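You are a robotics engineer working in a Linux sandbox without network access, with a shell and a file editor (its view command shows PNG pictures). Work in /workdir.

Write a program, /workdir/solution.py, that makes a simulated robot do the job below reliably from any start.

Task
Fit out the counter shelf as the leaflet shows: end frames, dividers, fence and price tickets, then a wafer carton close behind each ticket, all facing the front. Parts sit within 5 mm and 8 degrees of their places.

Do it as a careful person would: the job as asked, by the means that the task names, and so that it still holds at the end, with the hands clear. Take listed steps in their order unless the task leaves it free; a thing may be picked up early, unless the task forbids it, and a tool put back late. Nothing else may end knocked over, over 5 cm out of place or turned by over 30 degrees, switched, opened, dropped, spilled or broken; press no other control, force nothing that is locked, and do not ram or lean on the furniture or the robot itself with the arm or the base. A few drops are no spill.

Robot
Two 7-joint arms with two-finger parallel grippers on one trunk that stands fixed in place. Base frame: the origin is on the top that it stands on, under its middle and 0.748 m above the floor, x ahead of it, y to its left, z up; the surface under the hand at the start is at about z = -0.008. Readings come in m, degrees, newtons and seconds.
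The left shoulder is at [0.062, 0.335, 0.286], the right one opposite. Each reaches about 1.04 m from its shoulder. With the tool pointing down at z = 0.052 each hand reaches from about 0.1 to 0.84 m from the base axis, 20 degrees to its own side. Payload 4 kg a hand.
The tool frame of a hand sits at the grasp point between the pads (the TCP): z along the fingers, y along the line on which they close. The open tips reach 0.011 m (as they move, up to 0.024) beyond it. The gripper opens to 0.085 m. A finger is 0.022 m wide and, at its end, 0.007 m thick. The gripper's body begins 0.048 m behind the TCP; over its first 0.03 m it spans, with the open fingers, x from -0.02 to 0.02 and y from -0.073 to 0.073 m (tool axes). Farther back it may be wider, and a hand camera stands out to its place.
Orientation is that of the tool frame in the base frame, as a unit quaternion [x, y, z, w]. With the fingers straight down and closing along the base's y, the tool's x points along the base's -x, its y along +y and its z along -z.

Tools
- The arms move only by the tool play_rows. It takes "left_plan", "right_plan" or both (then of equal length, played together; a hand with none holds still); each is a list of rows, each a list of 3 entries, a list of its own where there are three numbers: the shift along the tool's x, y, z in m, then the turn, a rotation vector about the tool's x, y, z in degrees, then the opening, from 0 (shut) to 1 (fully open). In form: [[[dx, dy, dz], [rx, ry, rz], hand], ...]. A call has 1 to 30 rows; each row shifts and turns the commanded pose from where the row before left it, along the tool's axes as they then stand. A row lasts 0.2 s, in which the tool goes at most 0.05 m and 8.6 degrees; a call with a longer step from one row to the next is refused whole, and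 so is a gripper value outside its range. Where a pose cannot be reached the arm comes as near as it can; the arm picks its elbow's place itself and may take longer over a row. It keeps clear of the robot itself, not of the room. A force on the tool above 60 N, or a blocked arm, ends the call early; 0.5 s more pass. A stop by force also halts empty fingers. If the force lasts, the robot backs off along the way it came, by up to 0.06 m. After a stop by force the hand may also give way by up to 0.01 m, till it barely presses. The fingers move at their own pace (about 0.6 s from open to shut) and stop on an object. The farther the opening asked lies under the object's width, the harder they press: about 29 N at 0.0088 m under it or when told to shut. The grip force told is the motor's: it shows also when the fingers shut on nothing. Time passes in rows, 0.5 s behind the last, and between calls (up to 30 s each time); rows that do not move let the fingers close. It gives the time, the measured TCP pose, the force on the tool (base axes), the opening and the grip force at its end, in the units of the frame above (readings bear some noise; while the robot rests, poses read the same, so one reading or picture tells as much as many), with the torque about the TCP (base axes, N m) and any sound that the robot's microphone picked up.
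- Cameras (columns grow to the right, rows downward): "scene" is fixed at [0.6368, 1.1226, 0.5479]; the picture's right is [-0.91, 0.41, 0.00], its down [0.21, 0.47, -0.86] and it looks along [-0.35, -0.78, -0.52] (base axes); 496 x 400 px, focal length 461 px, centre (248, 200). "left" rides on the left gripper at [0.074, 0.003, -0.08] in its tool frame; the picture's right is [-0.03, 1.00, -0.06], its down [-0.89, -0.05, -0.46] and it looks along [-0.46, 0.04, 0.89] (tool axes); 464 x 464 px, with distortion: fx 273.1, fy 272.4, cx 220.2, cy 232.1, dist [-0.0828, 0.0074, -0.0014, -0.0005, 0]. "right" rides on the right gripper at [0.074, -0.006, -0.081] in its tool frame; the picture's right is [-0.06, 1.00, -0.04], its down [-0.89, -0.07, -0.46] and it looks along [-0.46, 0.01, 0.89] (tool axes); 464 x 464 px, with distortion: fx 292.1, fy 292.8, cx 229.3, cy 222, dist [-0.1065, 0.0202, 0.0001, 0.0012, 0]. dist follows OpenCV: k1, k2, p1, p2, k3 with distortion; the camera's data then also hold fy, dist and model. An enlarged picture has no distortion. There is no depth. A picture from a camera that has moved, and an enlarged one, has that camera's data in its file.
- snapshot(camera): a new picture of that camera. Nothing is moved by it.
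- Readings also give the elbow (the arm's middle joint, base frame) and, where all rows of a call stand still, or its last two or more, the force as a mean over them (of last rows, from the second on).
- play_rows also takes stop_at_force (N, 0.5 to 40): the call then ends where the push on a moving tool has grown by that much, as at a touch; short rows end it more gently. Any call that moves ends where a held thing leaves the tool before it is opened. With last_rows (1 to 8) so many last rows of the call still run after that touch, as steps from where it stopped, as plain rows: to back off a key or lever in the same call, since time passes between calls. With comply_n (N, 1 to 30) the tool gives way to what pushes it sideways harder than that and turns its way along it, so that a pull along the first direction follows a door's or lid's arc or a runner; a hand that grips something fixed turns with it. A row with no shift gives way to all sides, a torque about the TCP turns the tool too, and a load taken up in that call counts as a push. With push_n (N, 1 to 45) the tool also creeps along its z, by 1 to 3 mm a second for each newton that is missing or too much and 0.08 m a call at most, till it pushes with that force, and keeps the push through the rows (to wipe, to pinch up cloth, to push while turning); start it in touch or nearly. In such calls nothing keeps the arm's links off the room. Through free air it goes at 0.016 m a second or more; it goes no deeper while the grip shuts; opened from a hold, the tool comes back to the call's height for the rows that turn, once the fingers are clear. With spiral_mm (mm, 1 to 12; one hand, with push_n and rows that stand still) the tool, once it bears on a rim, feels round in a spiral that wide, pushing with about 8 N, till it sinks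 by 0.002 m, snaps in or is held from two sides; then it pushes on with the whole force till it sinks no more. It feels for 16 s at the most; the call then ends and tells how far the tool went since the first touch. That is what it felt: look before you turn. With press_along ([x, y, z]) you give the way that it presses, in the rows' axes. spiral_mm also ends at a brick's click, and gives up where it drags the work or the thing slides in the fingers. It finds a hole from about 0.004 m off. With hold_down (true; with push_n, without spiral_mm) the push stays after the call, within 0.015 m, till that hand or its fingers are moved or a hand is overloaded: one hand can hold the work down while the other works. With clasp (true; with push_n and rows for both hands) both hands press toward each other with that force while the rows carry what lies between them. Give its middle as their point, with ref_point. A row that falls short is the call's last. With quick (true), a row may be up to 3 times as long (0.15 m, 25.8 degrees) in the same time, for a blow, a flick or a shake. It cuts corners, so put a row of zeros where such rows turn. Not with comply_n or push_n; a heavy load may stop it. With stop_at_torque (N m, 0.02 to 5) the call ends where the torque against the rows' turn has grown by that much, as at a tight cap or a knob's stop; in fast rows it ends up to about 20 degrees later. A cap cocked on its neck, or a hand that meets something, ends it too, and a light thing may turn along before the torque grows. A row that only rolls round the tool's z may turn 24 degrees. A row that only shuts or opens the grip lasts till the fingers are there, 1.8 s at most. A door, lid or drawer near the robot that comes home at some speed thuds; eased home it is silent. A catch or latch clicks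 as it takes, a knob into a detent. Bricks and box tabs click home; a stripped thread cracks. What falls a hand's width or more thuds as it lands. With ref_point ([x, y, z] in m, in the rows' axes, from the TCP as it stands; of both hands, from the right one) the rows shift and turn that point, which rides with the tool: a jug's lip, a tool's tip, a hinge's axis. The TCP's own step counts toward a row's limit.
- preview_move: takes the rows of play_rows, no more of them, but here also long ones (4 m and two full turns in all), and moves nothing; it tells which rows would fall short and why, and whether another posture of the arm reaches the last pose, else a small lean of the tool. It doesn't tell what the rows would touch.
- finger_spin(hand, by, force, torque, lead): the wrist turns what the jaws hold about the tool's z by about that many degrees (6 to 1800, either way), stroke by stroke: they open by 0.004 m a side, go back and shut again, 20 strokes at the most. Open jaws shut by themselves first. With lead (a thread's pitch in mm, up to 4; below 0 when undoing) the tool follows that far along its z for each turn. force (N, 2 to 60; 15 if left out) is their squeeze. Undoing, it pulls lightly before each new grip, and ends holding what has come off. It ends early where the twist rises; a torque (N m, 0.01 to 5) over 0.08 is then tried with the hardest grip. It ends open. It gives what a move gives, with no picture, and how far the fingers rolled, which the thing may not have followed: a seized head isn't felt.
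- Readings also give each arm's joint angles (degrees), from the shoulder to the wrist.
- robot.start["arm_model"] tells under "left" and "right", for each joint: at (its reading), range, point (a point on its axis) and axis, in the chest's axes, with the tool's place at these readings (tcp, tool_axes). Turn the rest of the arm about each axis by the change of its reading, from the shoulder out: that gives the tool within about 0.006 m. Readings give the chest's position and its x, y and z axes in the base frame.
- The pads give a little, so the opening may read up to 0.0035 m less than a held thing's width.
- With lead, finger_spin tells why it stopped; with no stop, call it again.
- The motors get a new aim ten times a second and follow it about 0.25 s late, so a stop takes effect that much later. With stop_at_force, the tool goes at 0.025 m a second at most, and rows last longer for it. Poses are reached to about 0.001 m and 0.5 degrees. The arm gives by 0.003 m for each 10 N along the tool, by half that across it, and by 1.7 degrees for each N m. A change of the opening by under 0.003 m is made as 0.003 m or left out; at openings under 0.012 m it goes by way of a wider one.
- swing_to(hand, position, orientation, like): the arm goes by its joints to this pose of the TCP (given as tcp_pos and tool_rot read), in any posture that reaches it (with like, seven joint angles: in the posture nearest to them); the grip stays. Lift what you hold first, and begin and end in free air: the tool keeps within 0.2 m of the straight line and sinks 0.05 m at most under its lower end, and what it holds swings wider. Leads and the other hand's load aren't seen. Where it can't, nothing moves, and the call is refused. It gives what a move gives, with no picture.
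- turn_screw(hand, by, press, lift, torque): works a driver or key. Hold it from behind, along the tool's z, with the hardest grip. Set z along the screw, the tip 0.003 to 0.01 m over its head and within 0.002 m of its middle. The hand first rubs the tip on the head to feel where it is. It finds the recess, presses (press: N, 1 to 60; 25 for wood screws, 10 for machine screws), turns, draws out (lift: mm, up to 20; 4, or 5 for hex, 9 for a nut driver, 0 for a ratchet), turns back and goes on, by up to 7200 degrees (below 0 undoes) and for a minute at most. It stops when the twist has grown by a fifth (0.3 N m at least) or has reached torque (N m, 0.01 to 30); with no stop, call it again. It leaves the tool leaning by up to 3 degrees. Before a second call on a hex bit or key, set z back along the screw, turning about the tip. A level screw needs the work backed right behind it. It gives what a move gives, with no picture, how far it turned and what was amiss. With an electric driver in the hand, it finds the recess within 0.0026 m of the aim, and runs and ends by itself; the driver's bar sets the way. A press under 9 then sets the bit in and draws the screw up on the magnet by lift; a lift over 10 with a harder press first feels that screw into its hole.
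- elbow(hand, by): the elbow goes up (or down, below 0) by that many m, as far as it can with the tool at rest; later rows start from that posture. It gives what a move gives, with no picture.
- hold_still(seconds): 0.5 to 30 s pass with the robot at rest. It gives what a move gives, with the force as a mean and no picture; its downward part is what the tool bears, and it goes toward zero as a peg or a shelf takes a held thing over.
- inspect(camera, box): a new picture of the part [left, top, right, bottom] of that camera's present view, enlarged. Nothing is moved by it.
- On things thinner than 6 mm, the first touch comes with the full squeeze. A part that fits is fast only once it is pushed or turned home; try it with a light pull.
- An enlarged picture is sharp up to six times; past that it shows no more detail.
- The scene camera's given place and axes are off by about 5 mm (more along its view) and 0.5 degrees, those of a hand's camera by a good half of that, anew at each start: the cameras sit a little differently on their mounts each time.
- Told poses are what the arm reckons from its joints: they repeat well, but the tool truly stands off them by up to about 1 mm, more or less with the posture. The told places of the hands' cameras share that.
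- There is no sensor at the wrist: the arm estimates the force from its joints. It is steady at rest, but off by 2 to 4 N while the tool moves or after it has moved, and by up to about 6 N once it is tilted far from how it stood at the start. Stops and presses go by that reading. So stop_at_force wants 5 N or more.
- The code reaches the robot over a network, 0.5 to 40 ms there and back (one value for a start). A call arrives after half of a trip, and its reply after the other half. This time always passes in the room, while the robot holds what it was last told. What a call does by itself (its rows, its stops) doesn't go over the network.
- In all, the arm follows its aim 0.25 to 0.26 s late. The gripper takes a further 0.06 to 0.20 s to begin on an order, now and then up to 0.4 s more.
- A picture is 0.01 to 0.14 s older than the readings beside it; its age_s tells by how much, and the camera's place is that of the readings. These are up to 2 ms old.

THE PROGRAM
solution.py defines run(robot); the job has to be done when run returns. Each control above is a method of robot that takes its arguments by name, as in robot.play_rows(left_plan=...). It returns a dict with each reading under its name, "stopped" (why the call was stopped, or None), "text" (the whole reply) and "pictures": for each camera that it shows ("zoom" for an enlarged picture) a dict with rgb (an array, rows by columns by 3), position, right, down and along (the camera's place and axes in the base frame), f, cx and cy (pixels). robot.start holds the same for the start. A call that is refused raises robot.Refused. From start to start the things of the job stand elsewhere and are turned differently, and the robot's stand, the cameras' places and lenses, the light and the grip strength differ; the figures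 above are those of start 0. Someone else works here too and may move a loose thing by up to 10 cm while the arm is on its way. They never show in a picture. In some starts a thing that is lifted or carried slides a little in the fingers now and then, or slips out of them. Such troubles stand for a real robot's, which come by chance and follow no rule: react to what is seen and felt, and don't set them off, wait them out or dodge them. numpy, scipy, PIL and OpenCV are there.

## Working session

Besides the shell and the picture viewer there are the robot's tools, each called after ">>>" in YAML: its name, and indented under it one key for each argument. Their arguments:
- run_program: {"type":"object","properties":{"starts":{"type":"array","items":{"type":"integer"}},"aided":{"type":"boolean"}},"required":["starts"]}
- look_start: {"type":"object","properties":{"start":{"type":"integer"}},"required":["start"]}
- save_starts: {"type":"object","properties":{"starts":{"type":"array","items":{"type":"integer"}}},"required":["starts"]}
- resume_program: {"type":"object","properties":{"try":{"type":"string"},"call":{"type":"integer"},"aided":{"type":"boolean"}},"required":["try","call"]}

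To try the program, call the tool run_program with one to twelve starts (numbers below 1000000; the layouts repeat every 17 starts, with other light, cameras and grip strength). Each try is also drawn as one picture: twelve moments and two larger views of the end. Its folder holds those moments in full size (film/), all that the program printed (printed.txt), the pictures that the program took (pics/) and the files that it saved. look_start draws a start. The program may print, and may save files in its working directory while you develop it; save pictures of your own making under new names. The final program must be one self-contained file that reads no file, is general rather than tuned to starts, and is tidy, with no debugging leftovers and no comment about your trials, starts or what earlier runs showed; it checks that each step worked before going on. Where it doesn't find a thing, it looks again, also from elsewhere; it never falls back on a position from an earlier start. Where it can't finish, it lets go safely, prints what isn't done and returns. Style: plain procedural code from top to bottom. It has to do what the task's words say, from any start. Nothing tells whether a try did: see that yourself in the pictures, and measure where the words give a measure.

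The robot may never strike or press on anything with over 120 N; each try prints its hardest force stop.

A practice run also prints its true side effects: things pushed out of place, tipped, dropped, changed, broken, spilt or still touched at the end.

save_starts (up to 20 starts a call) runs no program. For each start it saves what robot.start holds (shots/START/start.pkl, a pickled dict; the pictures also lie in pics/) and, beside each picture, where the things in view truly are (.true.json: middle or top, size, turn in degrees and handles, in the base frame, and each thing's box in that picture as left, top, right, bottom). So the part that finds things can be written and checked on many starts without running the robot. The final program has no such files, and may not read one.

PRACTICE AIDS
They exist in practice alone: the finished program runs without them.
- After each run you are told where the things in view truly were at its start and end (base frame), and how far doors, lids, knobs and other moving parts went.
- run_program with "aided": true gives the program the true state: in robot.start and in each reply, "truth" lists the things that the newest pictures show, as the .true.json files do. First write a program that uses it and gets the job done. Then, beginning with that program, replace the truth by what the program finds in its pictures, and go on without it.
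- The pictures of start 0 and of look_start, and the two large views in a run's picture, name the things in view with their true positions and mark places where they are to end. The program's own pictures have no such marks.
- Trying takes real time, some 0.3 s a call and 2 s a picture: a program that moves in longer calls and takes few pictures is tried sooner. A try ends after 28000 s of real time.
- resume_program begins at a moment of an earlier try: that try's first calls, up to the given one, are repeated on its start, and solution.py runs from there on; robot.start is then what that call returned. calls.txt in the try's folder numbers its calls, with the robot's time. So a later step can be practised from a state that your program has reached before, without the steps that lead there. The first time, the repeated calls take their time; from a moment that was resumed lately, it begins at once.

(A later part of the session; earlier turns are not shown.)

View /workdir/tmp/a.png

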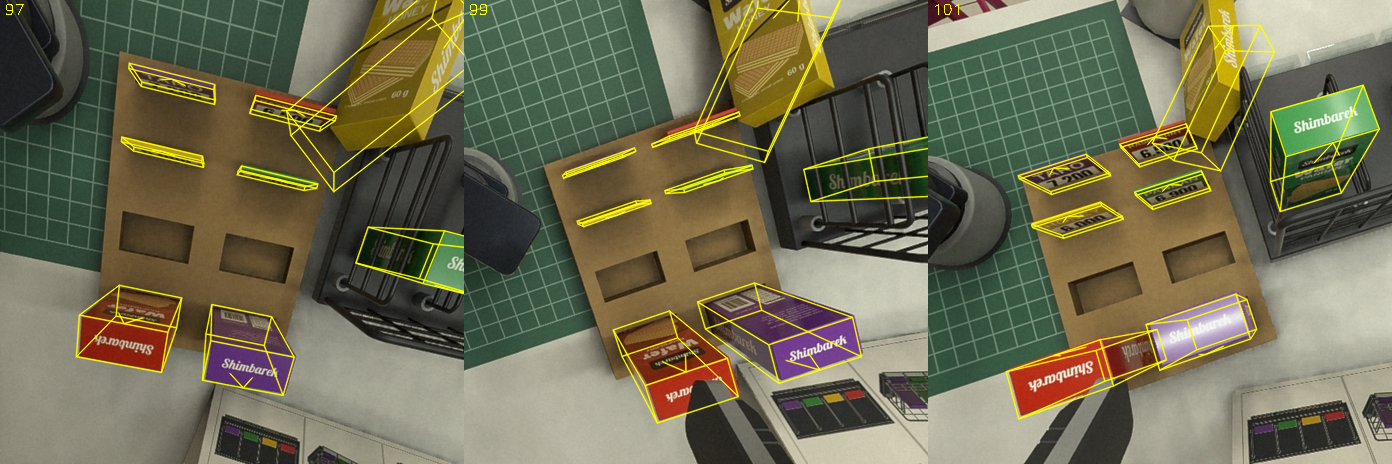

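```bash
cd /workdir; wc -l src/*; cat src/p1_base.py src/p2_shapes.py
```

```text
    104 src/dev.py
      0 src/old
    139 src/p1_base.py
    180 src/p2_shapes.py
    424 src/p3_vision.py
    294 src/p4_motion.py
    174 src/p5_grasps.py
    227 src/p6_survey.py
    370 src/p7_job.py
     35 src/x1.py
     55 src/x2.py
     67 src/x3.py
     82 src/x4.py
     11 src/x5.py
     19 src/x6.py
     28 src/x7.py
     28 src/x8.py
     44 src/x9.py
   2281 total
"""Fit out the counter shelf in the leaflet's order: end frames, dividers, tickets, fence, cartons.

Lengths are in metres and angles in degrees. A pose is a 4 x 4 matrix in the base frame. The frame
of a part has its origin under the middle of its foot, x along it, -y to its front and z up.
"""
import contextlib
import functools
import itertools

import cv2
import numpy as np
from scipy.ndimage import gaussian_filter1d, map_coordinates, maximum_filter, maximum_filter1d
from scipy.optimize import least_squares
from scipy.spatial import cKDTree
from scipy.spatial.transform import Rotation

# The kit at its nominal size; the true size is measured on the shelf. The shelf's origin lies on
# the counter under its middle front socket.
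STEPS = ("end frame", "divider", "ticket", "fence", "carton")
COLOURS = ("red", "yellow", "green", "purple")  # left to right, as on the leaflet
LANES = (-0.117, -0.039, 0.039, 0.117)
RAILS = (-0.156, -0.078, 0.0, 0.078, 0.156)
SOCKETS = np.array([(x, y, 0.05) for y in (0.0, 0.1) for x in RAILS]
                   + [(-0.148, -0.024, 0.05), (0.148, -0.024, 0.05)])
RIM_INNER, RIM_OUTER = 0.0044, 0.0068
SIZE = {"end frame": (0.104, 0.004, 0.102), "divider": (0.104, 0.004, 0.062),
        "fence": (0.3, 0.004, 0.059), "ticket": (0.06, 0.003, 0.05), "carton": (0.06, 0.03, 0.125)}
BARS = {"end frame": (0.026, 0.0555, 0.085), "divider": (0.026, 0.045), "fence": (0.026, 0.042)}
SUPPLY_FLOOR, SUPPLY_TOP = 0.004, 0.019
CARTON_ROWS_APART, WEB_WIDTH = 0.065, 0.028  # in the delivery insert
# How busy and how light the print on a front (-1) or a back (1) is at each tenth of the height.
PRINTS = {("ticket", -1): ((0.3, 0.6, 0.9, 1.0, 1.0, 0.5, 0.3, 0.7, 0.5), (0.5, 0.3, -0.3, -0.4, 0.0, 0.7, -0.7, 0.6, -0.4)),
          ("ticket", 1): ((0.0,) * 9, (0.0,) * 9),
          ("carton", -1): ((0.3, 0.2, 0.2, 0.3, 0.3, 0.4, 0.8, 0.8, 0.3), (-0.3, -0.6, 0.3, 0.5, -0.9, 0.2, 1.0, -0.8, -0.2)),
          ("carton", 1): ((0.4, 0.8, 0.9, 0.9, 0.5, 0.1, 0.3, 0.3, 0.1), (-0.5, -0.2, 0.2, 0.8, 0.1, -0.9, 0.3, 0.6, -0.3))}

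# The robot.
HANDS = ("left", "right")
OTHER = {"left": "right", "right": "left"}
SHOULDER = {"left": np.array([0.06, 0.33, 0.286]), "right": np.array([0.06, -0.33, 0.286])}
POLE = (0, 0, 0.1), (-0.136, 0, 0.647)
UPPER_ARM, FOREARM, WRIST_BEHIND_TCP = 0.4208, 0.3143, 0.3095
FULL_OPENING = 0.085
PARKING = {"left": (0.22, 0.6, 0.34, 50), "right": (0.3, -0.1, 0.37, 45)}
PARKED_JOINTS = {"left": [-39, 0, 20, 101, 0, 80, 10], "right": [44, 3, 0, 92, 0, 85, 1]}

# What a detour is worth when grasps are weighed against each other.
EXTRA_CARRY, HAND_OVER = 4, 16

UP = np.array([0.0, 0.0, 1.0])
world = {}
chance = np.random.default_rng(0)


class Trouble(Exception):
    """A step did not work out."""


# ---------------------------------------------------------------- geometry

def shift(x=0.0, y=0.0, z=0.0):
    pose = np.eye(4)
    pose[:3, 3] = x, y, z
    return pose


def turn(axis, degrees):
    i, j = {"x": (1, 2), "y": (2, 0), "z": (0, 1)}[axis]
    c, s = np.cos(np.radians(degrees)), np.sin(np.radians(degrees))
    pose = np.eye(4)
    pose[i, i], pose[i, j], pose[j, i], pose[j, j] = c, -s, s, c
    return pose


def nudge(six):
    """The pose made of a shift and a rotation vector (in radians)."""
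    pose = shift(*six[:3])
    pose[:3, :3] = cv2.Rodrigues(np.array(six[3:6], float))[0]
    return pose


def about(pivot, change):
    """A change given in the pivot's frame, as it acts in the frame that the pivot is given in."""
    return pivot @ change @ inverse(pivot)


def inverse(pose):
    return np.linalg.inv(pose)


def carry(pose, points):
    return np.asarray(points, float) @ pose[:3, :3].T + pose[:3, 3]


def rotation_vector(pose):
    return np.degrees(Rotation.from_matrix(pose[:3, :3]).as_rotvec())


def yaw_of(pose):
    return np.degrees(np.arctan2(pose[1, 0], pose[0, 0]))


def wrapped(degrees):
    return (degrees + 180) % 360 - 180


def length(vectors):
    return np.linalg.norm(vectors, axis=-1)


def unit(vectors):
    return vectors / np.maximum(length(vectors), 1e-12)[..., None]


def scaled(x=0.0, y=0.0, z=0.0):
    """A shift given in the kit's nominal measures."""
    return shift(*world["scale"] * np.array([x, y, z]))


def size_of(kind):
    return world["scale"] * np.array(SIZE[kind])


def corners(size, floor=0.0):
    """The corners of a box that stands on its frame's origin, from the height floor up."""
    return np.array([(x * size[0], y * size[1], z)
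                     for z in (floor, size[2]) for x in (-0.5, 0.5) for y in (-0.5, 0.5)])


def hand_pose(x, y, z, heading, tilt=0.0, lean=0.0):
    """Fingers down, the camera's side toward heading; tilt leans the wrist to that side."""
    return shift(x, y, z) @ turn("z", heading) @ turn("x", 180 + lean) @ turn("y", -tilt)


def hand_numbers(pose):
    """The arguments of hand_pose that give this pose."""
    heading = np.arctan2(pose[0, 1], -pose[1, 1])
    tilt = np.arctan2(-pose[2, 0], -pose[2, 2])
    return np.r_[pose[:3, 3], np.degrees([heading, tilt, np.arcsin(-pose[2, 1])])]


# ---------------------------------------------------------------- shapes
# A prism is given by its two end faces. A solid is a prism given by ten outward planes.

def brick(x, y, z):
    return np.array([[(x[0], y[0], h), (x[1], y[0], h), (x[1], y[1], h), (x[0], y[1], h)] for h in z])


def rod(a, b, radius):
    along = unit(np.subtract(b, a))
    across = unit(np.cross(along, (0, 1, 0) if abs(along[1]) < 0.9 else UP))
    angles = (np.arange(8)[:, None] + 0.5) * np.pi / 4
    ring = 1.05 * radius * (np.cos(angles) * across + np.sin(angles) * np.cross(along, across))
    return np.array([ring + a, ring + b])


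def solids_of(prisms):
    solids = []
    for prism in prisms:
        axis = prism[1, 0] - prism[0, 0]
        normals = unit(np.vstack([np.cross(np.roll(prism[0], 1, 0) - prism[0], axis), axis, axis]))
        planes = np.column_stack([normals, -(normals * np.vstack([prism[0], prism[:, 0]])).sum(1)])
        planes *= -np.sign(planes @ np.r_[prism.mean((0, 1)), 1])[:, None]
        solids.append(planes[np.arange(10) % len(planes)])
    return np.reshape(solids, (-1, 10, 4))


def beads(a, b, pitch):
    """Evenly spread points from a to b, at most a pitch apart."""
    return np.linspace(a, b, int(np.ceil(length(np.subtract(b, a)).max() / pitch)) + 1)


def skin_of(prism, pitch):
    """Points all over a prism's surface."""
    face = prism[0]
    rings = [np.vstack([beads(a, b, pitch)[1:] for a, b in zip(ring, np.roll(ring, 1, 0))])
             for ring in beads(face, 0.9 * face.mean(0) + 0.1 * face, 2 * pitch)]
    axis = prism[1, 0] - face[0]
    return np.vstack([*beads(rings[0], rings[0] + axis, pitch), *rings[1:], *(ring + axis for ring in rings[1:])])


def distances(points, solids):
    """How far each point (columns) lies outside each solid (rows)."""
    planes = solids.transpose(1, 0, 2).reshape(-1, 4).astype(np.float32)
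    heights = planes[:, :3] @ points.T.astype(np.float32) + planes[:, 3:]
    return heights.reshape(10, len(solids), len(points)).max(0)


def gap(points, solids):
    """The least distance between the points and the solids, as far as it is under 5 cm."""
    near = distances(points[::12], solids).min(1) < 0.09
    return distances(points, solids[near]).min(initial=0.05)


def screened(eye, points, solids, beyond=-0.004):
    """Whether a solid cuts the line of sight to each point, up to so far beyond it."""
    rays = points - eye
    height = (solids @ np.r_[eye, 1]).T[..., None].astype(np.float32)
    slope = (solids[..., :3].transpose(1, 0, 2) @ unit(rays).T).astype(np.float32) + 1e-9
    crossing = -height / slope
    enter = np.where(slope < 0, crossing, 0).max(0)
    leave = np.where(slope > 0, crossing, np.inf).min(0)
    return (enter < np.minimum(leave, length(rays) + beyond)).any(0)


def tip_reach(opening):
    """How far the finger tips stand beyond the TCP at this opening."""
    return np.sqrt(0.0572 ** 2 - (opening / 2 - 0.005) ** 2) - 0.033


def hand_prisms(opening):
    """The hand in the tool frame, from the fingers back to the wrist."""
    pad, tip = opening / 2, tip_reach(opening)
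    knuckle_y = np.interp(opening, (0, 0.0425), (0.0625, 0.069))
    knuckle_z = np.interp(opening, (0, FULL_OPENING), (-0.066, -0.088))
    finger = [(pad, tip), (pad + 0.007, tip), (pad + 0.012, tip - 0.009),
              (pad + 0.013, tip - 0.038), (pad, tip - 0.038)]
    link = [(pad, tip - 0.038), (pad + 0.015, tip - 0.038), (0.02, -0.08), (0.006, -0.08)]
    knuckle = [(pad + 0.013, tip - 0.038), (pad + 0.029, tip - 0.043), (knuckle_y, knuckle_z + 0.003),
               (knuckle_y, knuckle_z - 0.007), (0.035, -0.095), (0.02, -0.08)]
    prisms = [np.array([[(x, side * y, z) for y, z in outline] for x in (-half, half)])
              for outline, half in ((finger, 0.011), (link, 0.0195), (knuckle, 0.0135))
              for side in (-1, 1)]
    return prisms + [brick((-0.016, 0.016), (-0.042, 0.042), (-0.048, -0.095)),
                     brick((-0.053, -0.03), (-0.018, 0.018), (-0.08, -0.12)),
                     brick((0.064, 0.098), (-0.02, 0.02), (-0.076, -0.115)),
                     brick((0.03, 0.08), (-0.046, 0.046), (-0.138, -0.168)),
                     rod((0, 0, -0.095), (0, 0, -0.35), 0.039)]


@functools.lru_cache(maxsize=None)
def hand_body(opening):
    """The hand's solids and points on its surface, in the tool frame."""
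    prisms = hand_prisms(opening)
    pitches = [0.004] * 2 + [0.008] * 4 + [0.012] * 4 + [0.02]
    return solids_of(prisms), np.vstack([skin_of(*pair) for pair in zip(prisms, pitches)])


def wires_of(kind):
    """The straight pieces of a wire part: their ends and radius."""
    half, top, bend = SIZE[kind][0] / 2 - 0.002, SIZE[kind][2] - 0.002, 0.0085
    side = [(half, 0.002), (half, top - bend), (half - 0.29 * bend, top - 0.29 * bend), (half - bend, top)]
    hoop = side + [(-x, z) for x, z in side[::-1]]
    pieces = [(a, b, 0.002) for a, b in zip(hoop, hoop[1:])]
    pieces += [((-half, z), (half, z), 0.0017) for z in BARS[kind]]
    if kind == "fence":
        pieces += [((x, BARS[kind][0]), (x, top), 0.001) for x in np.linspace(-half, half, 9)[1:-1]]
    scale = world["scale"]
    return [(scale * np.array([a[0], 0, a[1]]), scale * np.array([b[0], 0, b[1]]), scale * radius)
            for a, b, radius in pieces]


@functools.lru_cache(maxsize=None)
def part_body(kind):
    """A part's solids and points all over it, in its own frame."""
    if kind in BARS:
        wires = wires_of(kind)
        return solids_of([rod(*wire) for wire in wires]), np.vstack([beads(a, b, 0.004) for a, b, _ in wires])
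    x, y, z = size_of(kind)
    prism = brick((-x / 2, x / 2), (-y / 2, y / 2), (0, z))
    return solids_of([prism]), skin_of(prism, 0.006)


def pose_of(part):
    return tool_pose(part["hand"]) @ inverse(part["grasp"]) if part["hand"] else part["pose"]


def middle_of(kind, pose):
    return pose @ shift(z=size_of(kind)[2] / 2)


def shelf_solids():
    prisms = [brick((-0.168, 0.168), (-0.048, 0.124), (0, 0.028)),
              brick((-0.154, 0.154), (-0.06, -0.048), (0, 0.03)),
              brick((-0.166, 0.166), (0.116, 0.124), (0, 0.154))]
    prisms += [rod(socket * (1, 1, 0), socket - (0, 0, 0.002), RIM_OUTER) for socket in SOCKETS]
    return solids_of([world["scale"] * prism for prism in prisms]) @ inverse(world["shelf"])


def supply_prisms():
    """The drilled block and the delivery insert, as they lie round the slots of their parts."""
    for supply in ("block", "insert"):
        feet = [carry(part["home"], corners(size_of(part["kind"]))[:4])[:, :2] for part in world["parts"]
                if part["supply"] == supply and part["home"] is not None]
        if feet:
            middle, sides, angle = cv2.minAreaRect(np.float32(np.vstack(feet)))
            rim = cv2.boxPoints((middle, np.add(sides, 0.028), angle))
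            yield np.array([[(x, y, world["counter"] + z) for x, y in rim] for z in (0, SUPPLY_TOP - 0.002)])


def scenery(without=None):
    """The solids of all that stands still. Tops are taken a little low, since finger tips may touch them."""
    robot = [rod(SHOULDER[hand] * (1, 1, 0), SHOULDER[hand] + 0.05 * UP, 0.052) for hand in HANDS]
    robot += [rod((0, 0, -0.01), (0, 0, 0.08), 0.05), rod((-0.08, 0, 0.115), (0.06, 0, 0.115), 0.025), rod(*POLE, 0.025)]
    solids = [solids_of([brick((-2, 2), (-2, 2), (-1, world["counter"] - 0.002))] + robot + [*supply_prisms()])]
    if world["shelf"] is not None:
        solids.append(shelf_solids())
    return np.vstack(solids + [part_body(part["kind"])[0] @ inverse(part["pose"]) for part in world["parts"]
                               if part is not without and not part["hand"] and not part["lost"]])


def back_room():
    """The room that belongs to the leaflet and to the wall, behind the site where the shelf was first seen."""
    wall = solids_of([brick((0.46, 1), (-2, 2), (-1, 2))]) @ turn("z", 45)
    if world["site"] is None:
        return wall
    slope = np.array([[(x, y, z) for y, z in ((0.17, 0), (0.35, 0.27), (0.6, 0.27), (0.6, 0))] for x in (-0.35, 0.4)])
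    return np.vstack([wall, solids_of([slope]) @ inverse(world["site"])])


def wrist_of(pose):
    return pose[:3, 3] - WRIST_BEHIND_TCP * pose[:3, 2]


def arm_solids(hand):
    """The arm and its hand as they stand now."""
    pose, elbow = tool_pose(hand), np.array(world["readings"][hand + "_elbow"])
    links = solids_of([rod(SHOULDER[hand], elbow, 0.05), rod(elbow, wrist_of(pose), 0.05)])
    return np.vstack([links, hand_body(round(grip_width(hand), 3))[0] @ inverse(pose)])wc: src/old: Is a directory
```

```bash
cd /workdir; head -c 29000 src/p3_vision.py
```

```text
# ---------------------------------------------------------------- pictures

def view_from(picture, hand):
    told = np.eye(4)
    told[:3] = np.column_stack([picture[key] for key in ("right", "down", "along", "position")])
    return {"rgb": picture["rgb"], "hand": hand, "told": told, "maps": {},
            "focal": np.array([picture["f"], picture.get("fy", picture["f"])]),
            "centre": np.array([picture["cx"], picture["cy"]]) - 0.5,
            "dist": picture.get("dist"),
            "hands": [(tool_pose(h), grip_width(h)) for h in HANDS],
            "other arm": arm_solids(OTHER[hand])}


def camera_pose(view):
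    return view["told"] @ world["mount error"][view["hand"]]


def project(view, points):
    """Pixel places (column, row) of points given in the base frame."""
    local = carry(inverse(camera_pose(view)), points)
    flat = local[..., :2] / np.maximum(local[..., 2:], 1e-3)
    if view["dist"] is not None:
        k1, k2, p1, p2, k3 = view["dist"]
        x, y = np.moveaxis(np.clip(flat, -1.6, 1.6), -1, 0)
        r2 = np.minimum(x * x + y * y, 2.5)
        flat = flat * (1 + r2 * (k1 + r2 * (k2 + r2 * k3)))[..., None] + np.stack(
            [2 * p1 * x * y + p2 * (r2 + 2 * x * x), 2 * p2 * x * y + p1 * (r2 + 2 * y * y)], -1)
    return flat * view["focal"] + view["centre"]


def lens_at(hand, pose):
    """What is needed to project into this hand's camera with the tool at this pose."""
    return dict(world["lens"][hand], told=pose @ world["mount"][hand])


def look(hand, points=None):
    """A picture from this hand's camera, enlarged round the points if there are any."""
    if points is not None:
        side = world["lens"][hand]["rgb"].shape[0]
        pixels = np.clip(project(lens_at(hand, tool_pose(hand)), points), 0, side)
        half = max(np.ptp(pixels, axis=0).max() / 2 + 14, side / 12)
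        if half < 0.42 * side:
            middle = np.clip((pixels.min(0) + pixels.max(0)) / 2, half, side - half)
            box = [int(round(v)) for v in (*(middle - half), *(middle + half))]
            return view_from(world["robot"].inspect(camera=hand, box=box)["pictures"]["zoom"], hand)
    return view_from(world["robot"].snapshot(camera=hand)["pictures"][hand], hand)


def sample(image, pixels):
    return map_coordinates(image, [pixels[..., 1], pixels[..., 0]], order=1, mode="nearest")


def hidden_by_hands(view):
    mask = np.zeros(view["rgb"].shape[:2], np.uint8)
    for pose, opening in view["hands"]:
        for prism in hand_prisms(opening):
            points = carry(pose, prism.reshape(-1, 3))
            if carry(inverse(camera_pose(view)), points)[:, 2].min() > 0.004:
                pixels = np.round(np.clip(project(view, points), -2e4, 2e4) * 8).astype(np.int32)
                cv2.fillConvexPoly(mask, cv2.convexHull(pixels), 1, shift=3)
    mask = cv2.dilate(mask, np.ones((3, 3), np.uint8), iterations=5)
    mask[:2] = mask[-2:] = mask[:, :2] = mask[:, -2:] = 1
    return mask


def picture_map(view, name):
    """One figure for each pixel: whether a hand hides it, how bright or dark it is, or how like a colour."""
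    if name not in view["maps"]:
        r, g, b = np.moveaxis(view["rgb"] / world["cast"][view["hand"]], -1, 0)
        if name == "hidden":
            image = hidden_by_hands(view)
        elif name == "bright":
            image = (r + g + b) / 3
        elif name == "dark":
            image = -0.5 * np.log(np.maximum(np.maximum(r, g), b) + 15)
        else:
            excess = {"red": r - g - np.abs(g - b) / 2, "yellow": np.minimum(r, g) - b,
                      "green": 1.4 * (g - np.maximum(r, b)), "purple": 1.3 * (np.minimum(b, 1.5 * r) - g)}[name]
            image = np.maximum(excess / 150, 0)
        view["maps"][name] = image.astype(np.float32)
    return view["maps"][name]


def flatten(view, name, middle, half, step):
    """A map of the picture laid onto the level square round middle; columns along x, rows along y."""
    ticks = np.arange(-round(half / step), round(half / step) + 1) * step
    x, y = np.meshgrid(ticks, ticks)
    points = np.stack([x, y, 0 * x], -1) + middle
    return sample(picture_map(view, name), project(view, points)), points


def looked_at(view, height):
    """Where the middle of the picture's free part meets a level plane."""
    camera = camera_pose(view)
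    ray = camera[:3, :3] @ np.r_[(np.array([0.5, 0.4]) * view["rgb"].shape[0] - view["centre"]) / view["focal"], 1]
    return camera[:3, 3] + ray * (height - camera[2, 3]) / ray[2]


# ---------------------------------------------------------------- finding the shelf

def rim_likeness(image, step):
    """How much each place of a flattened picture looks like the bright rim of a socket."""
    inner, outer = world["scale"] * RIM_INNER, world["scale"] * RIM_OUTER
    ticks = np.arange(-round(0.009 / step), round(0.009 / step) + 1) * step
    radius = np.hypot(*np.meshgrid(ticks, ticks))
    disc = (radius < outer + 0.002).astype(np.float32)
    disc /= disc.sum()
    rim = np.clip((radius - inner) / 0.001 + 0.5, 0, 1) * np.clip((outer - radius) / 0.001 + 0.5, 0, 1)
    rim -= (rim * disc).sum()
    spread = cv2.filter2D(image ** 2, -1, disc) - cv2.filter2D(image, -1, disc) ** 2
    return cv2.filter2D(image, -1, rim * disc) / np.sqrt((np.abs(spread) + 9) * (rim ** 2 * disc).sum())


def guess_shelf(views, least):
    """Pose and scale of the shelf from the pattern of at least so many of its sockets, or None."""
    height, rims = world["counter"] + SOCKETS[0, 2] * world["scale"], np.zeros(0, complex)
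    for view in views:
        image, points = flatten(view, "bright", looked_at(view, height), 0.36, 0.001)
        likeness = rim_likeness(image, 0.001)
        peaks = (likeness == maximum_filter(likeness, 11)) & (likeness > 0.35)
        new = (points[peaks] @ (1, 1j, 0))[np.argsort(-likeness[peaks])[:10 + 50 // len(views)]]
        rims = np.r_[rims, new[np.abs(new[:, None] - rims).min(1, initial=1) > 0.005]]
    pattern = SOCKETS @ (1, 1j, 0)
    most, best = least - 1, None
    for a, b in itertools.permutations(rims, 2):
        factor = (b - a) / (pattern[2] - pattern[0])
        if 0.82 < abs(factor) < 1.18:
            for first in (0, 1, 2, 5, 6, 7):
                gaps = np.abs((a + factor * (pattern - pattern[first]))[:, None] - rims)
                hit = gaps.min(1) < 0.005
                if hit.sum() > most and hit[10:].any():
                    most, best = hit.sum(), np.polyfit(pattern[hit], rims[gaps.argmin(1)[hit]], 1)
    if best is None:
        return None
    factor, origin = best
    return shift(origin.real, origin.imag, world["counter"]) @ turn("z", np.angle(factor, deg=True)), abs(factor)


def find_rims(view, search):
    """The numbers and pixel places of the sockets seen within search of where they should be."""
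    angles = np.linspace(0, 2 * np.pi, 48, endpoint=False)
    spokes = np.column_stack([np.cos(angles), np.sin(angles), 0 * angles])
    numbers, pixels = [], []
    for number, middle in enumerate(carry(world["shelf"], world["scale"] * SOCKETS)):
        if sample(picture_map(view, "hidden"), project(view, middle + 0.008 * spokes)).any():
            continue
        image, points = flatten(view, "bright", middle, search + 0.009, 0.0003)
        likeness = rim_likeness(image, 0.0003)[30:-30, 30:-30]
        if likeness.max() < 0.55:
            continue
        middle = points[30:-30, 30:-30].reshape(-1, 3)[likeness.argmax()]
        offset = 0
        for radius, sign in ((RIM_INNER, 1), (RIM_OUTER, -1)):
            radii = radius * world["scale"] + np.linspace(-0.001, 0.001, 41)
            profiles = sample(picture_map(view, "bright"), project(view, middle + radii[:, None, None] * spokes))
            slopes = sign * gaussian_filter1d(profiles, 5, axis=0, order=1, mode="nearest")
            offset = offset + radii[slopes.argmax(0)] @ spokes / len(spokes)
        numbers.append(number)
        pixels.append(project(view, middle + offset))
    return np.array(numbers, int), np.reshape(pixels, (-1, 2))


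def rim_misses(view, numbers, pixels, shelf):
    """How far, in millimetres, the sighted sockets lie from those of a shelf at this pose."""
    points = carry(shelf, world["scale"] * SOCKETS[numbers])
    distance = length(points - view["told"][:3, 3])[:, None]
    return (1000 * (project(view, points) - pixels) * distance / view["focal"]).ravel()


def calibrate(hand, views, measure_kit):
    """Fit the camera's seat on its mount together with the shelf's pose. Returns the mean miss in mm.

    The arm's own error at each picture is fitted as well, and held small.
    """
    stiffness = np.r_[[20] * 3, [12] * 3, [0] * 5 if measure_kit else [50, 50, 120, 30, 1e4],
                      np.tile([170] * 3 + [50] * 3, len(views))]
    for search in (0.011, 0.003):
        sightings = [(view, *find_rims(view, search)) for view in views]
        if sum(len(numbers) >= 4 for _, numbers, _ in sightings) < 4:
            return np.inf
        shelf, scale = world["shelf"], world["scale"]

        def misses(x):
            world["mount error"][hand] = nudge(x)
            world["shelf"] = shelf @ nudge([*x[6:9], 0, 0, x[9]])
            world["scale"] = scale + x[10]
            return np.concatenate([stiffness * x] + [
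                rim_misses(*sighting, world["shelf"] @ nudge(arm_error))
                for sighting, arm_error in zip(sightings, x[11:].reshape(-1, 6))])

        best = least_squares(misses, np.zeros(len(stiffness)), loss="soft_l1", f_scale=0.2, x_scale=1e-3).x
        miss = np.abs(misses(best)).mean()
    return miss


def shelf_is_gone(views):
    """Whether the shelf's sockets fail to show where they should be in plain view."""
    ring = RIM_OUTER * np.array([turn("z", angle)[:3, 0] for angle in range(0, 360, 30)])
    rims = carry(world["shelf"], world["scale"] * (SOCKETS[:, None] + ring)).reshape(-1, 3)
    due = 0
    for view in views:
        covered = screened(camera_pose(view)[:3, 3], rims, np.vstack([scenery(), view["other arm"]]))
        covered |= sample(picture_map(view, "hidden"), project(view, rims)) > 0
        due += (covered.reshape(len(SOCKETS), -1).mean(1) < 0.3).sum()
    return sum(len(find_rims(view, 0.003)[0]) for view in views) < (due - 2) / 8


def shelf_drift(views):
    """The level shift and turn that brings the shelf to where its sockets are seen, or None if too few are."""
    sightings = [(view, *find_rims(view, 0.005)) for view in views]
    if len({number for _, numbers, _ in sightings for number in numbers}) < 4:
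        return None

    def misses(x):
        shelf = world["shelf"] @ nudge([x[0], x[1], 0, 0, 0, x[2]])
        return np.concatenate([x * (30, 30, 20)] + [rim_misses(*sighting, shelf) for sighting in sightings])

    x, y, angle = least_squares(misses, np.zeros(3), loss="soft_l1", f_scale=0.3, x_scale=1e-3).x
    return nudge([x, y, 0, 0, 0, angle])


# ---------------------------------------------------------------- finding the parts

def face_edges(kind, normal):
    """The four edges of a box's face, each as a row of points in the part's frame."""
    box = corners(size_of(kind))
    face = box[(box - box.mean(0)) @ normal > 0][[0, 1, 3, 2]]
    return [np.linspace(a + 0.001 * unit(b - a), b + 0.001 * unit(a - b), 6 + int(length(a - b) / 0.003))
            for a, b in zip(face, np.roll(face, 1, 0))]


def outline(kind, eye, up):
    """Points of a part's outline as seen from the eye, and the outward direction at each; all in its frame.

    Of a box, the upper face stands out by its light, and faces seen at a flat angle lose their colour.
    """
    points, outward = [np.zeros((0, 3))], [np.zeros((0, 3))]
    if kind in BARS:
        for a, b, radius in wires_of(kind):
            spine = beads(a, b, 0.004)
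            across = unit(np.cross(b - a, spine - eye))
            for side in (across, -across):
                free = ~screened(eye, spine + (radius + 0.001) * side, part_body(kind)[0], beyond=1)
                points.append((spine + radius * side)[free])
                outward.append(side[free])
    else:
        for normal in np.vstack([np.eye(3), -np.eye(3)]):
            edges = face_edges(kind, normal)
            middle, upper = np.vstack(edges).mean(0), normal @ up == np.abs(up).max()
            for edge in edges if normal @ unit(eye - middle) > (0.1 if upper else 0.45) else []:
                across = unit(np.cross(edge[-1] - edge[0], edge - eye))
                across *= np.sign(((edge - middle) * across).sum(1))[:, None]
                free = upper | ~screened(eye, edge + 0.0001 * across, part_body(kind)[0], beyond=1)
                points.append(edge[free])
                outward.append(across[free])
    return np.vstack(points), np.vstack(outward)


def edge_profiles(part, pose, view, solids, offsets):
    """The visible outline in the base frame, how much like the part's edge the picture is at these
    offsets across it, and the share of the outline that is visible."""
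    eye = camera_pose(view)[:3, 3]
    points, outward = outline(part["kind"], carry(inverse(pose), eye), pose[2, :3])
    points, outward = carry(pose, points), outward @ pose[:3, :3].T
    seen = sample(picture_map(view, "hidden"), project(view, points)) == 0
    seen &= ~screened(eye, points, np.vstack([solids, view["other arm"]]))
    points, outward = points[seen], outward[seen]
    pixels = project(view, points[:, None] + outward[:, None] * offsets[:, None])
    blur = max(0.7 * length(pose[:3, 3] - eye) / view["focal"][0], 0.0003) / (offsets[1] - offsets[0])
    profiles = sample(picture_map(view, part["colour"]), pixels)
    drop = np.maximum(-3 * blur * gaussian_filter1d(profiles, blur, axis=1, order=1, mode="nearest"), 0)
    likeness = drop / (drop + 0.1)
    likeness[sample(picture_map(view, "hidden"), pixels) > 0] = 0.15
    return points, outward, likeness, seen.sum() / max(len(seen), 1)


def polish(part, pose, views, leeway, pivot=None, rounds=5):
    """Fit a part's outline to the pictures. The leeway is three shifts and three turns in the pivot's axes.

    Returns the pose, the share of the visible outline that lies on an edge, and the share that is visible.
    """
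    pivot = middle_of(part["kind"], pose) if pivot is None else pivot
    leeway = np.r_[leeway[:3], np.radians(leeway[3:])] + 1e-9
    solids = scenery(without=part)
    step, moved = 0.0002, np.zeros(6)
    offsets = step * np.arange(-110, 111)
    for spread in (*0.5 ** np.arange(rounds), 0):
        now = pivot @ nudge(moved)
        sights = [edge_profiles(part, now @ inverse(pivot) @ pose, view, solids, offsets) for view in views]
        points, outward, likeness = (np.vstack([sight[i] for sight in sights]) for i in range(3))
        if len(points) < 12:
            return pose, 0.0, 0.0
        outward = outward @ now[:3, :3]
        levers = np.hstack([outward, np.cross(carry(inverse(now), points), outward)]) / step
        starts = np.arange(len(points)) * len(offsets)
        best = np.zeros(6)
        for width in spread * 0.6 ** np.arange(5 if spread else 0):
            slack = 0.25 * width * length(levers * leeway).mean()
            widened = gaussian_filter1d(maximum_filter1d(likeness, 1 + 2 * int(slack), axis=1), 0.5 + slack, axis=1)
            trials = best + width * leeway * np.vstack([np.zeros(6), chance.normal(size=(600, 6))])
            places = np.clip(trials @ levers.T + len(offsets) / 2, 0, len(offsets) - 1).astype(int)
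            scores = widened.ravel()[places + starts].mean(1) - 0.002 * (((moved + trials) / leeway) ** 2).sum(1)
            best = trials[scores.argmax()]
        moved += best
    on_edge = likeness[:, np.abs(offsets) < 0.0007].max(1) > 0.4
    return now @ inverse(pivot) @ pose, on_edge.mean(), np.mean([sight[3] for sight in sights])


def fit_standing(part, pose, views):
    """Polish the pose of a part that stands upright, where a thin one may lean a little."""
    lean, twist = 0.7 if part["kind"] == "carton" else 3, 0.15 / size_of(part["kind"])[0]
    return polish(part, pose, views, (0.003, 0.002, 0.001, lean, twist / 4, twist), pivot=pose @ shift(z=0.01), rounds=4)


def traces(view, colour, level):
    """The pixels that may lie on a wire, or on the edge of a face of this colour."""
    image = cv2.GaussianBlur(picture_map(view, colour), (0, 0), 0.7)
    patch = cv2.getStructuringElement(cv2.MORPH_ELLIPSE, (1 + 2 * int(view["focal"][0] / 45),) * 2)
    cross = cv2.getStructuringElement(cv2.MORPH_CROSS, (3, 3))
    if colour == "dark":
        return cv2.dilate(cv2.morphologyEx(image, cv2.MORPH_TOPHAT, patch), cross) > level
    return cv2.morphologyEx(image, cv2.MORPH_GRADIENT, np.ones((3, 3), np.uint8)) > level


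def carve(part, views, middle, heights, level):
    """The points of free space round middle that lie on such traces in most of the pictures."""
    pitch = 0.0025
    ticks = np.arange(-0.24, 0.24, pitch)
    layer = np.stack(np.meshgrid(ticks + middle[0], ticks + middle[1], [world["counter"]]), -1).reshape(-1, 3)
    verdicts = [np.where(picture_map(view, "hidden") > 0, 0, 2.0 * traces(view, part["colour"], level) - 1)
                for view in views]
    solids, cloud = scenery(without=part), []
    for height in np.arange(*heights, pitch):
        points, hits, misses = layer + height * UP, np.zeros(len(layer)), np.zeros(len(layer))
        for view, verdict in zip(views, verdicts):
            columns, rows = np.clip(project(view, points) + 0.5, 0, len(verdict) - 1).astype(int).T
            hits, misses = hits + (verdict[rows, columns] > 0), misses + (verdict[rows, columns] < 0)
            alive = misses <= len(views) // (5 if part["kind"] in BARS else 3)
            points, hits, misses = points[alive], hits[alive], misses[alive]
        points = points[hits >= 3 + (misses > 0)]
        cloud.append(points[distances(points, solids).min(0) > 0.0025])
    return np.vstack(cloud)


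def nestle(kind, model, cloud, upright):
    """Different poses of the part at which these of its points lie within the cloud, the best first."""
    tree, count = cKDTree(cloud), 1000
    model = model[chance.choice(len(model), 48, replace=False)] - size_of(kind)[2] / 2 * UP
    turns = Rotation.from_quat(chance.normal(size=(count, 4)) * ((0, 0, 1, 1) if upright else 1)).as_matrix()
    middles = cloud[chance.integers(len(cloud), size=count)] - turns @ model.mean(0)
    if upright:
        middles[:, 2] = world["counter"] + SUPPLY_FLOOR + size_of(kind)[2] / 2
    free = np.array([1, 1, 0 if upright else 1])
    for radius in np.geomspace(0.03, 0.004, 16):
        points = model @ turns.transpose(0, 2, 1) + middles[:, None]
        misses, nearest = tree.query(points, eps=0.3, distance_upper_bound=3 * radius)
        weights = (1e-9 + 1 / (1 + (misses / radius) ** 2))[..., None]
        weights /= weights.sum(1, keepdims=True)
        targets = points + (cloud[nearest % len(cloud)] - points) * free
        source, target = (weights * points).sum(1), (weights * targets).sum(1)
        overlap = ((targets - target[:, None]) * weights * free).transpose(0, 2, 1) @ ((points - source[:, None]) * free)
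        left, _, right = np.linalg.svd(overlap + np.diag(1.0 - free) + 1e-7 * np.eye(3))
        left[:, :, 2] *= np.linalg.det(left @ right)[:, None]
        turns = left @ right @ turns
        middles = (left @ right @ (middles - source)[..., None])[..., 0] + target
    underside = (kind not in BARS) & (turns[:, 2] @ model.mean(0) < 0)
    poses, taken = [], []
    for i in np.argsort(np.clip(misses, 0.002, 0.006).mean(1) + underside)[:300]:
        if all(other.query(points[i])[0].max() > 0.008 for other in taken):
            pose = shift(*middles[i])
            pose[:3, :3] = turns[i]
            poses.append(pose @ shift(z=-size_of(kind)[2] / 2))
            taken.append(cKDTree(carry(poses[-1], part_body(kind)[1])))
    return poses


def detect(part, views, middle, upright):
    """The pose of a part somewhere round middle, or None. Upright means as it stands in the supply."""
    kind, heights = part["kind"], (0.002, 0.2)
    leeway = (0.004, 0.004, 0.001, 3, 0.3, 4) if upright else (0.005, 0.005, 0.005, 8, 6, 6)
    if kind == "fence":
        leeway = (*leeway[:4], leeway[4] / 3, leeway[5] / 3)
    if kind in BARS:
        models = [part_body(kind)[1]]
    elif upright:
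        models, heights = [np.vstack(face_edges(kind, UP))], SUPPLY_FLOOR + size_of(kind)[2] + np.array([-0.002, 0.003])
    else:
        models = [np.vstack(face_edges(kind, normal)) for normal in np.eye(3)[kind == "ticket":]]
    best, found = 0.0, None
    for level in (0.17, 0.12, 0.24, 0.08):
        cloud = carve(part, views, middle, heights, level)
        for model in models if len(cloud) > 30 else []:
            for pose in nestle(kind, model, cloud, upright)[:5]:
                pose, match, seen = polish(part, pose, views, leeway, rounds=3)
                inside = distances(carry(pose, part_body(kind)[1]), scenery(without=part)).min(0) < 0.001
                score = match * min(1, 0.6 + seen) - inside.mean()
                if score > best:
                    best, found = score, pose
        if best > 0.8:
            break
    return found if best > 0.6 else None


def print_misfit(part, pose, views):
    """How badly the bands of print on a box at this pose agree with the pictures."""
    heights = np.linspace(0.07, 0.93, 44)
    x, z = np.meshgrid(np.linspace(-0.41, 0.41, 50), heights)
    solids, misfit = scenery(without=part), 0.0
    for side, view in itertools.product((-1, 1), views):
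        points = carry(pose, np.stack([x, 0 * x + side / 2, z], -1) * size_of(part["kind"]))
        eye, pixels = camera_pose(view)[:3, 3], project(view, points)
        covered = screened(eye, points.reshape(-1, 3), np.vstack([solids, view["other arm"]])).reshape(x.shape)
        seen = maximum_filter1d((covered + sample(picture_map(view, "hidden"), pixels)).max(1), 7) == 0
        face = np.log(15 + np.dstack([sample(view["rgb"][..., i] * 1.0, pixels) for i in range(3)]))
        fine, coarse = (cv2.GaussianBlur(face, (0, 0), sigmaX=sigma, sigmaY=1.2) for sigma in (1, 5))
        busy = np.clip(np.log2(length(fine - coarse).mean(1) / 0.025 + 1e-6) / 3, 0, 1)
        tone = fine.mean((1, 2))
        light = np.clip((tone - gaussian_filter1d(tone * seen, 6) / gaussian_filter1d(seen + 1e-6, 6)) / 0.1, -1, 1)
        busy_print, light_print = (np.interp(10 * heights, range(1, 10), row) for row in PRINTS[part["kind"], side])
        facing = side * pose[:3, 1] @ unit(eye - points.mean((0, 1)))
        misfit += np.clip(2.5 * facing - 0.4, 0, 1) * (seen * ((busy - busy_print) ** 2 + (light - light_print) ** 2 / 3)).mean()
    return misfit
```

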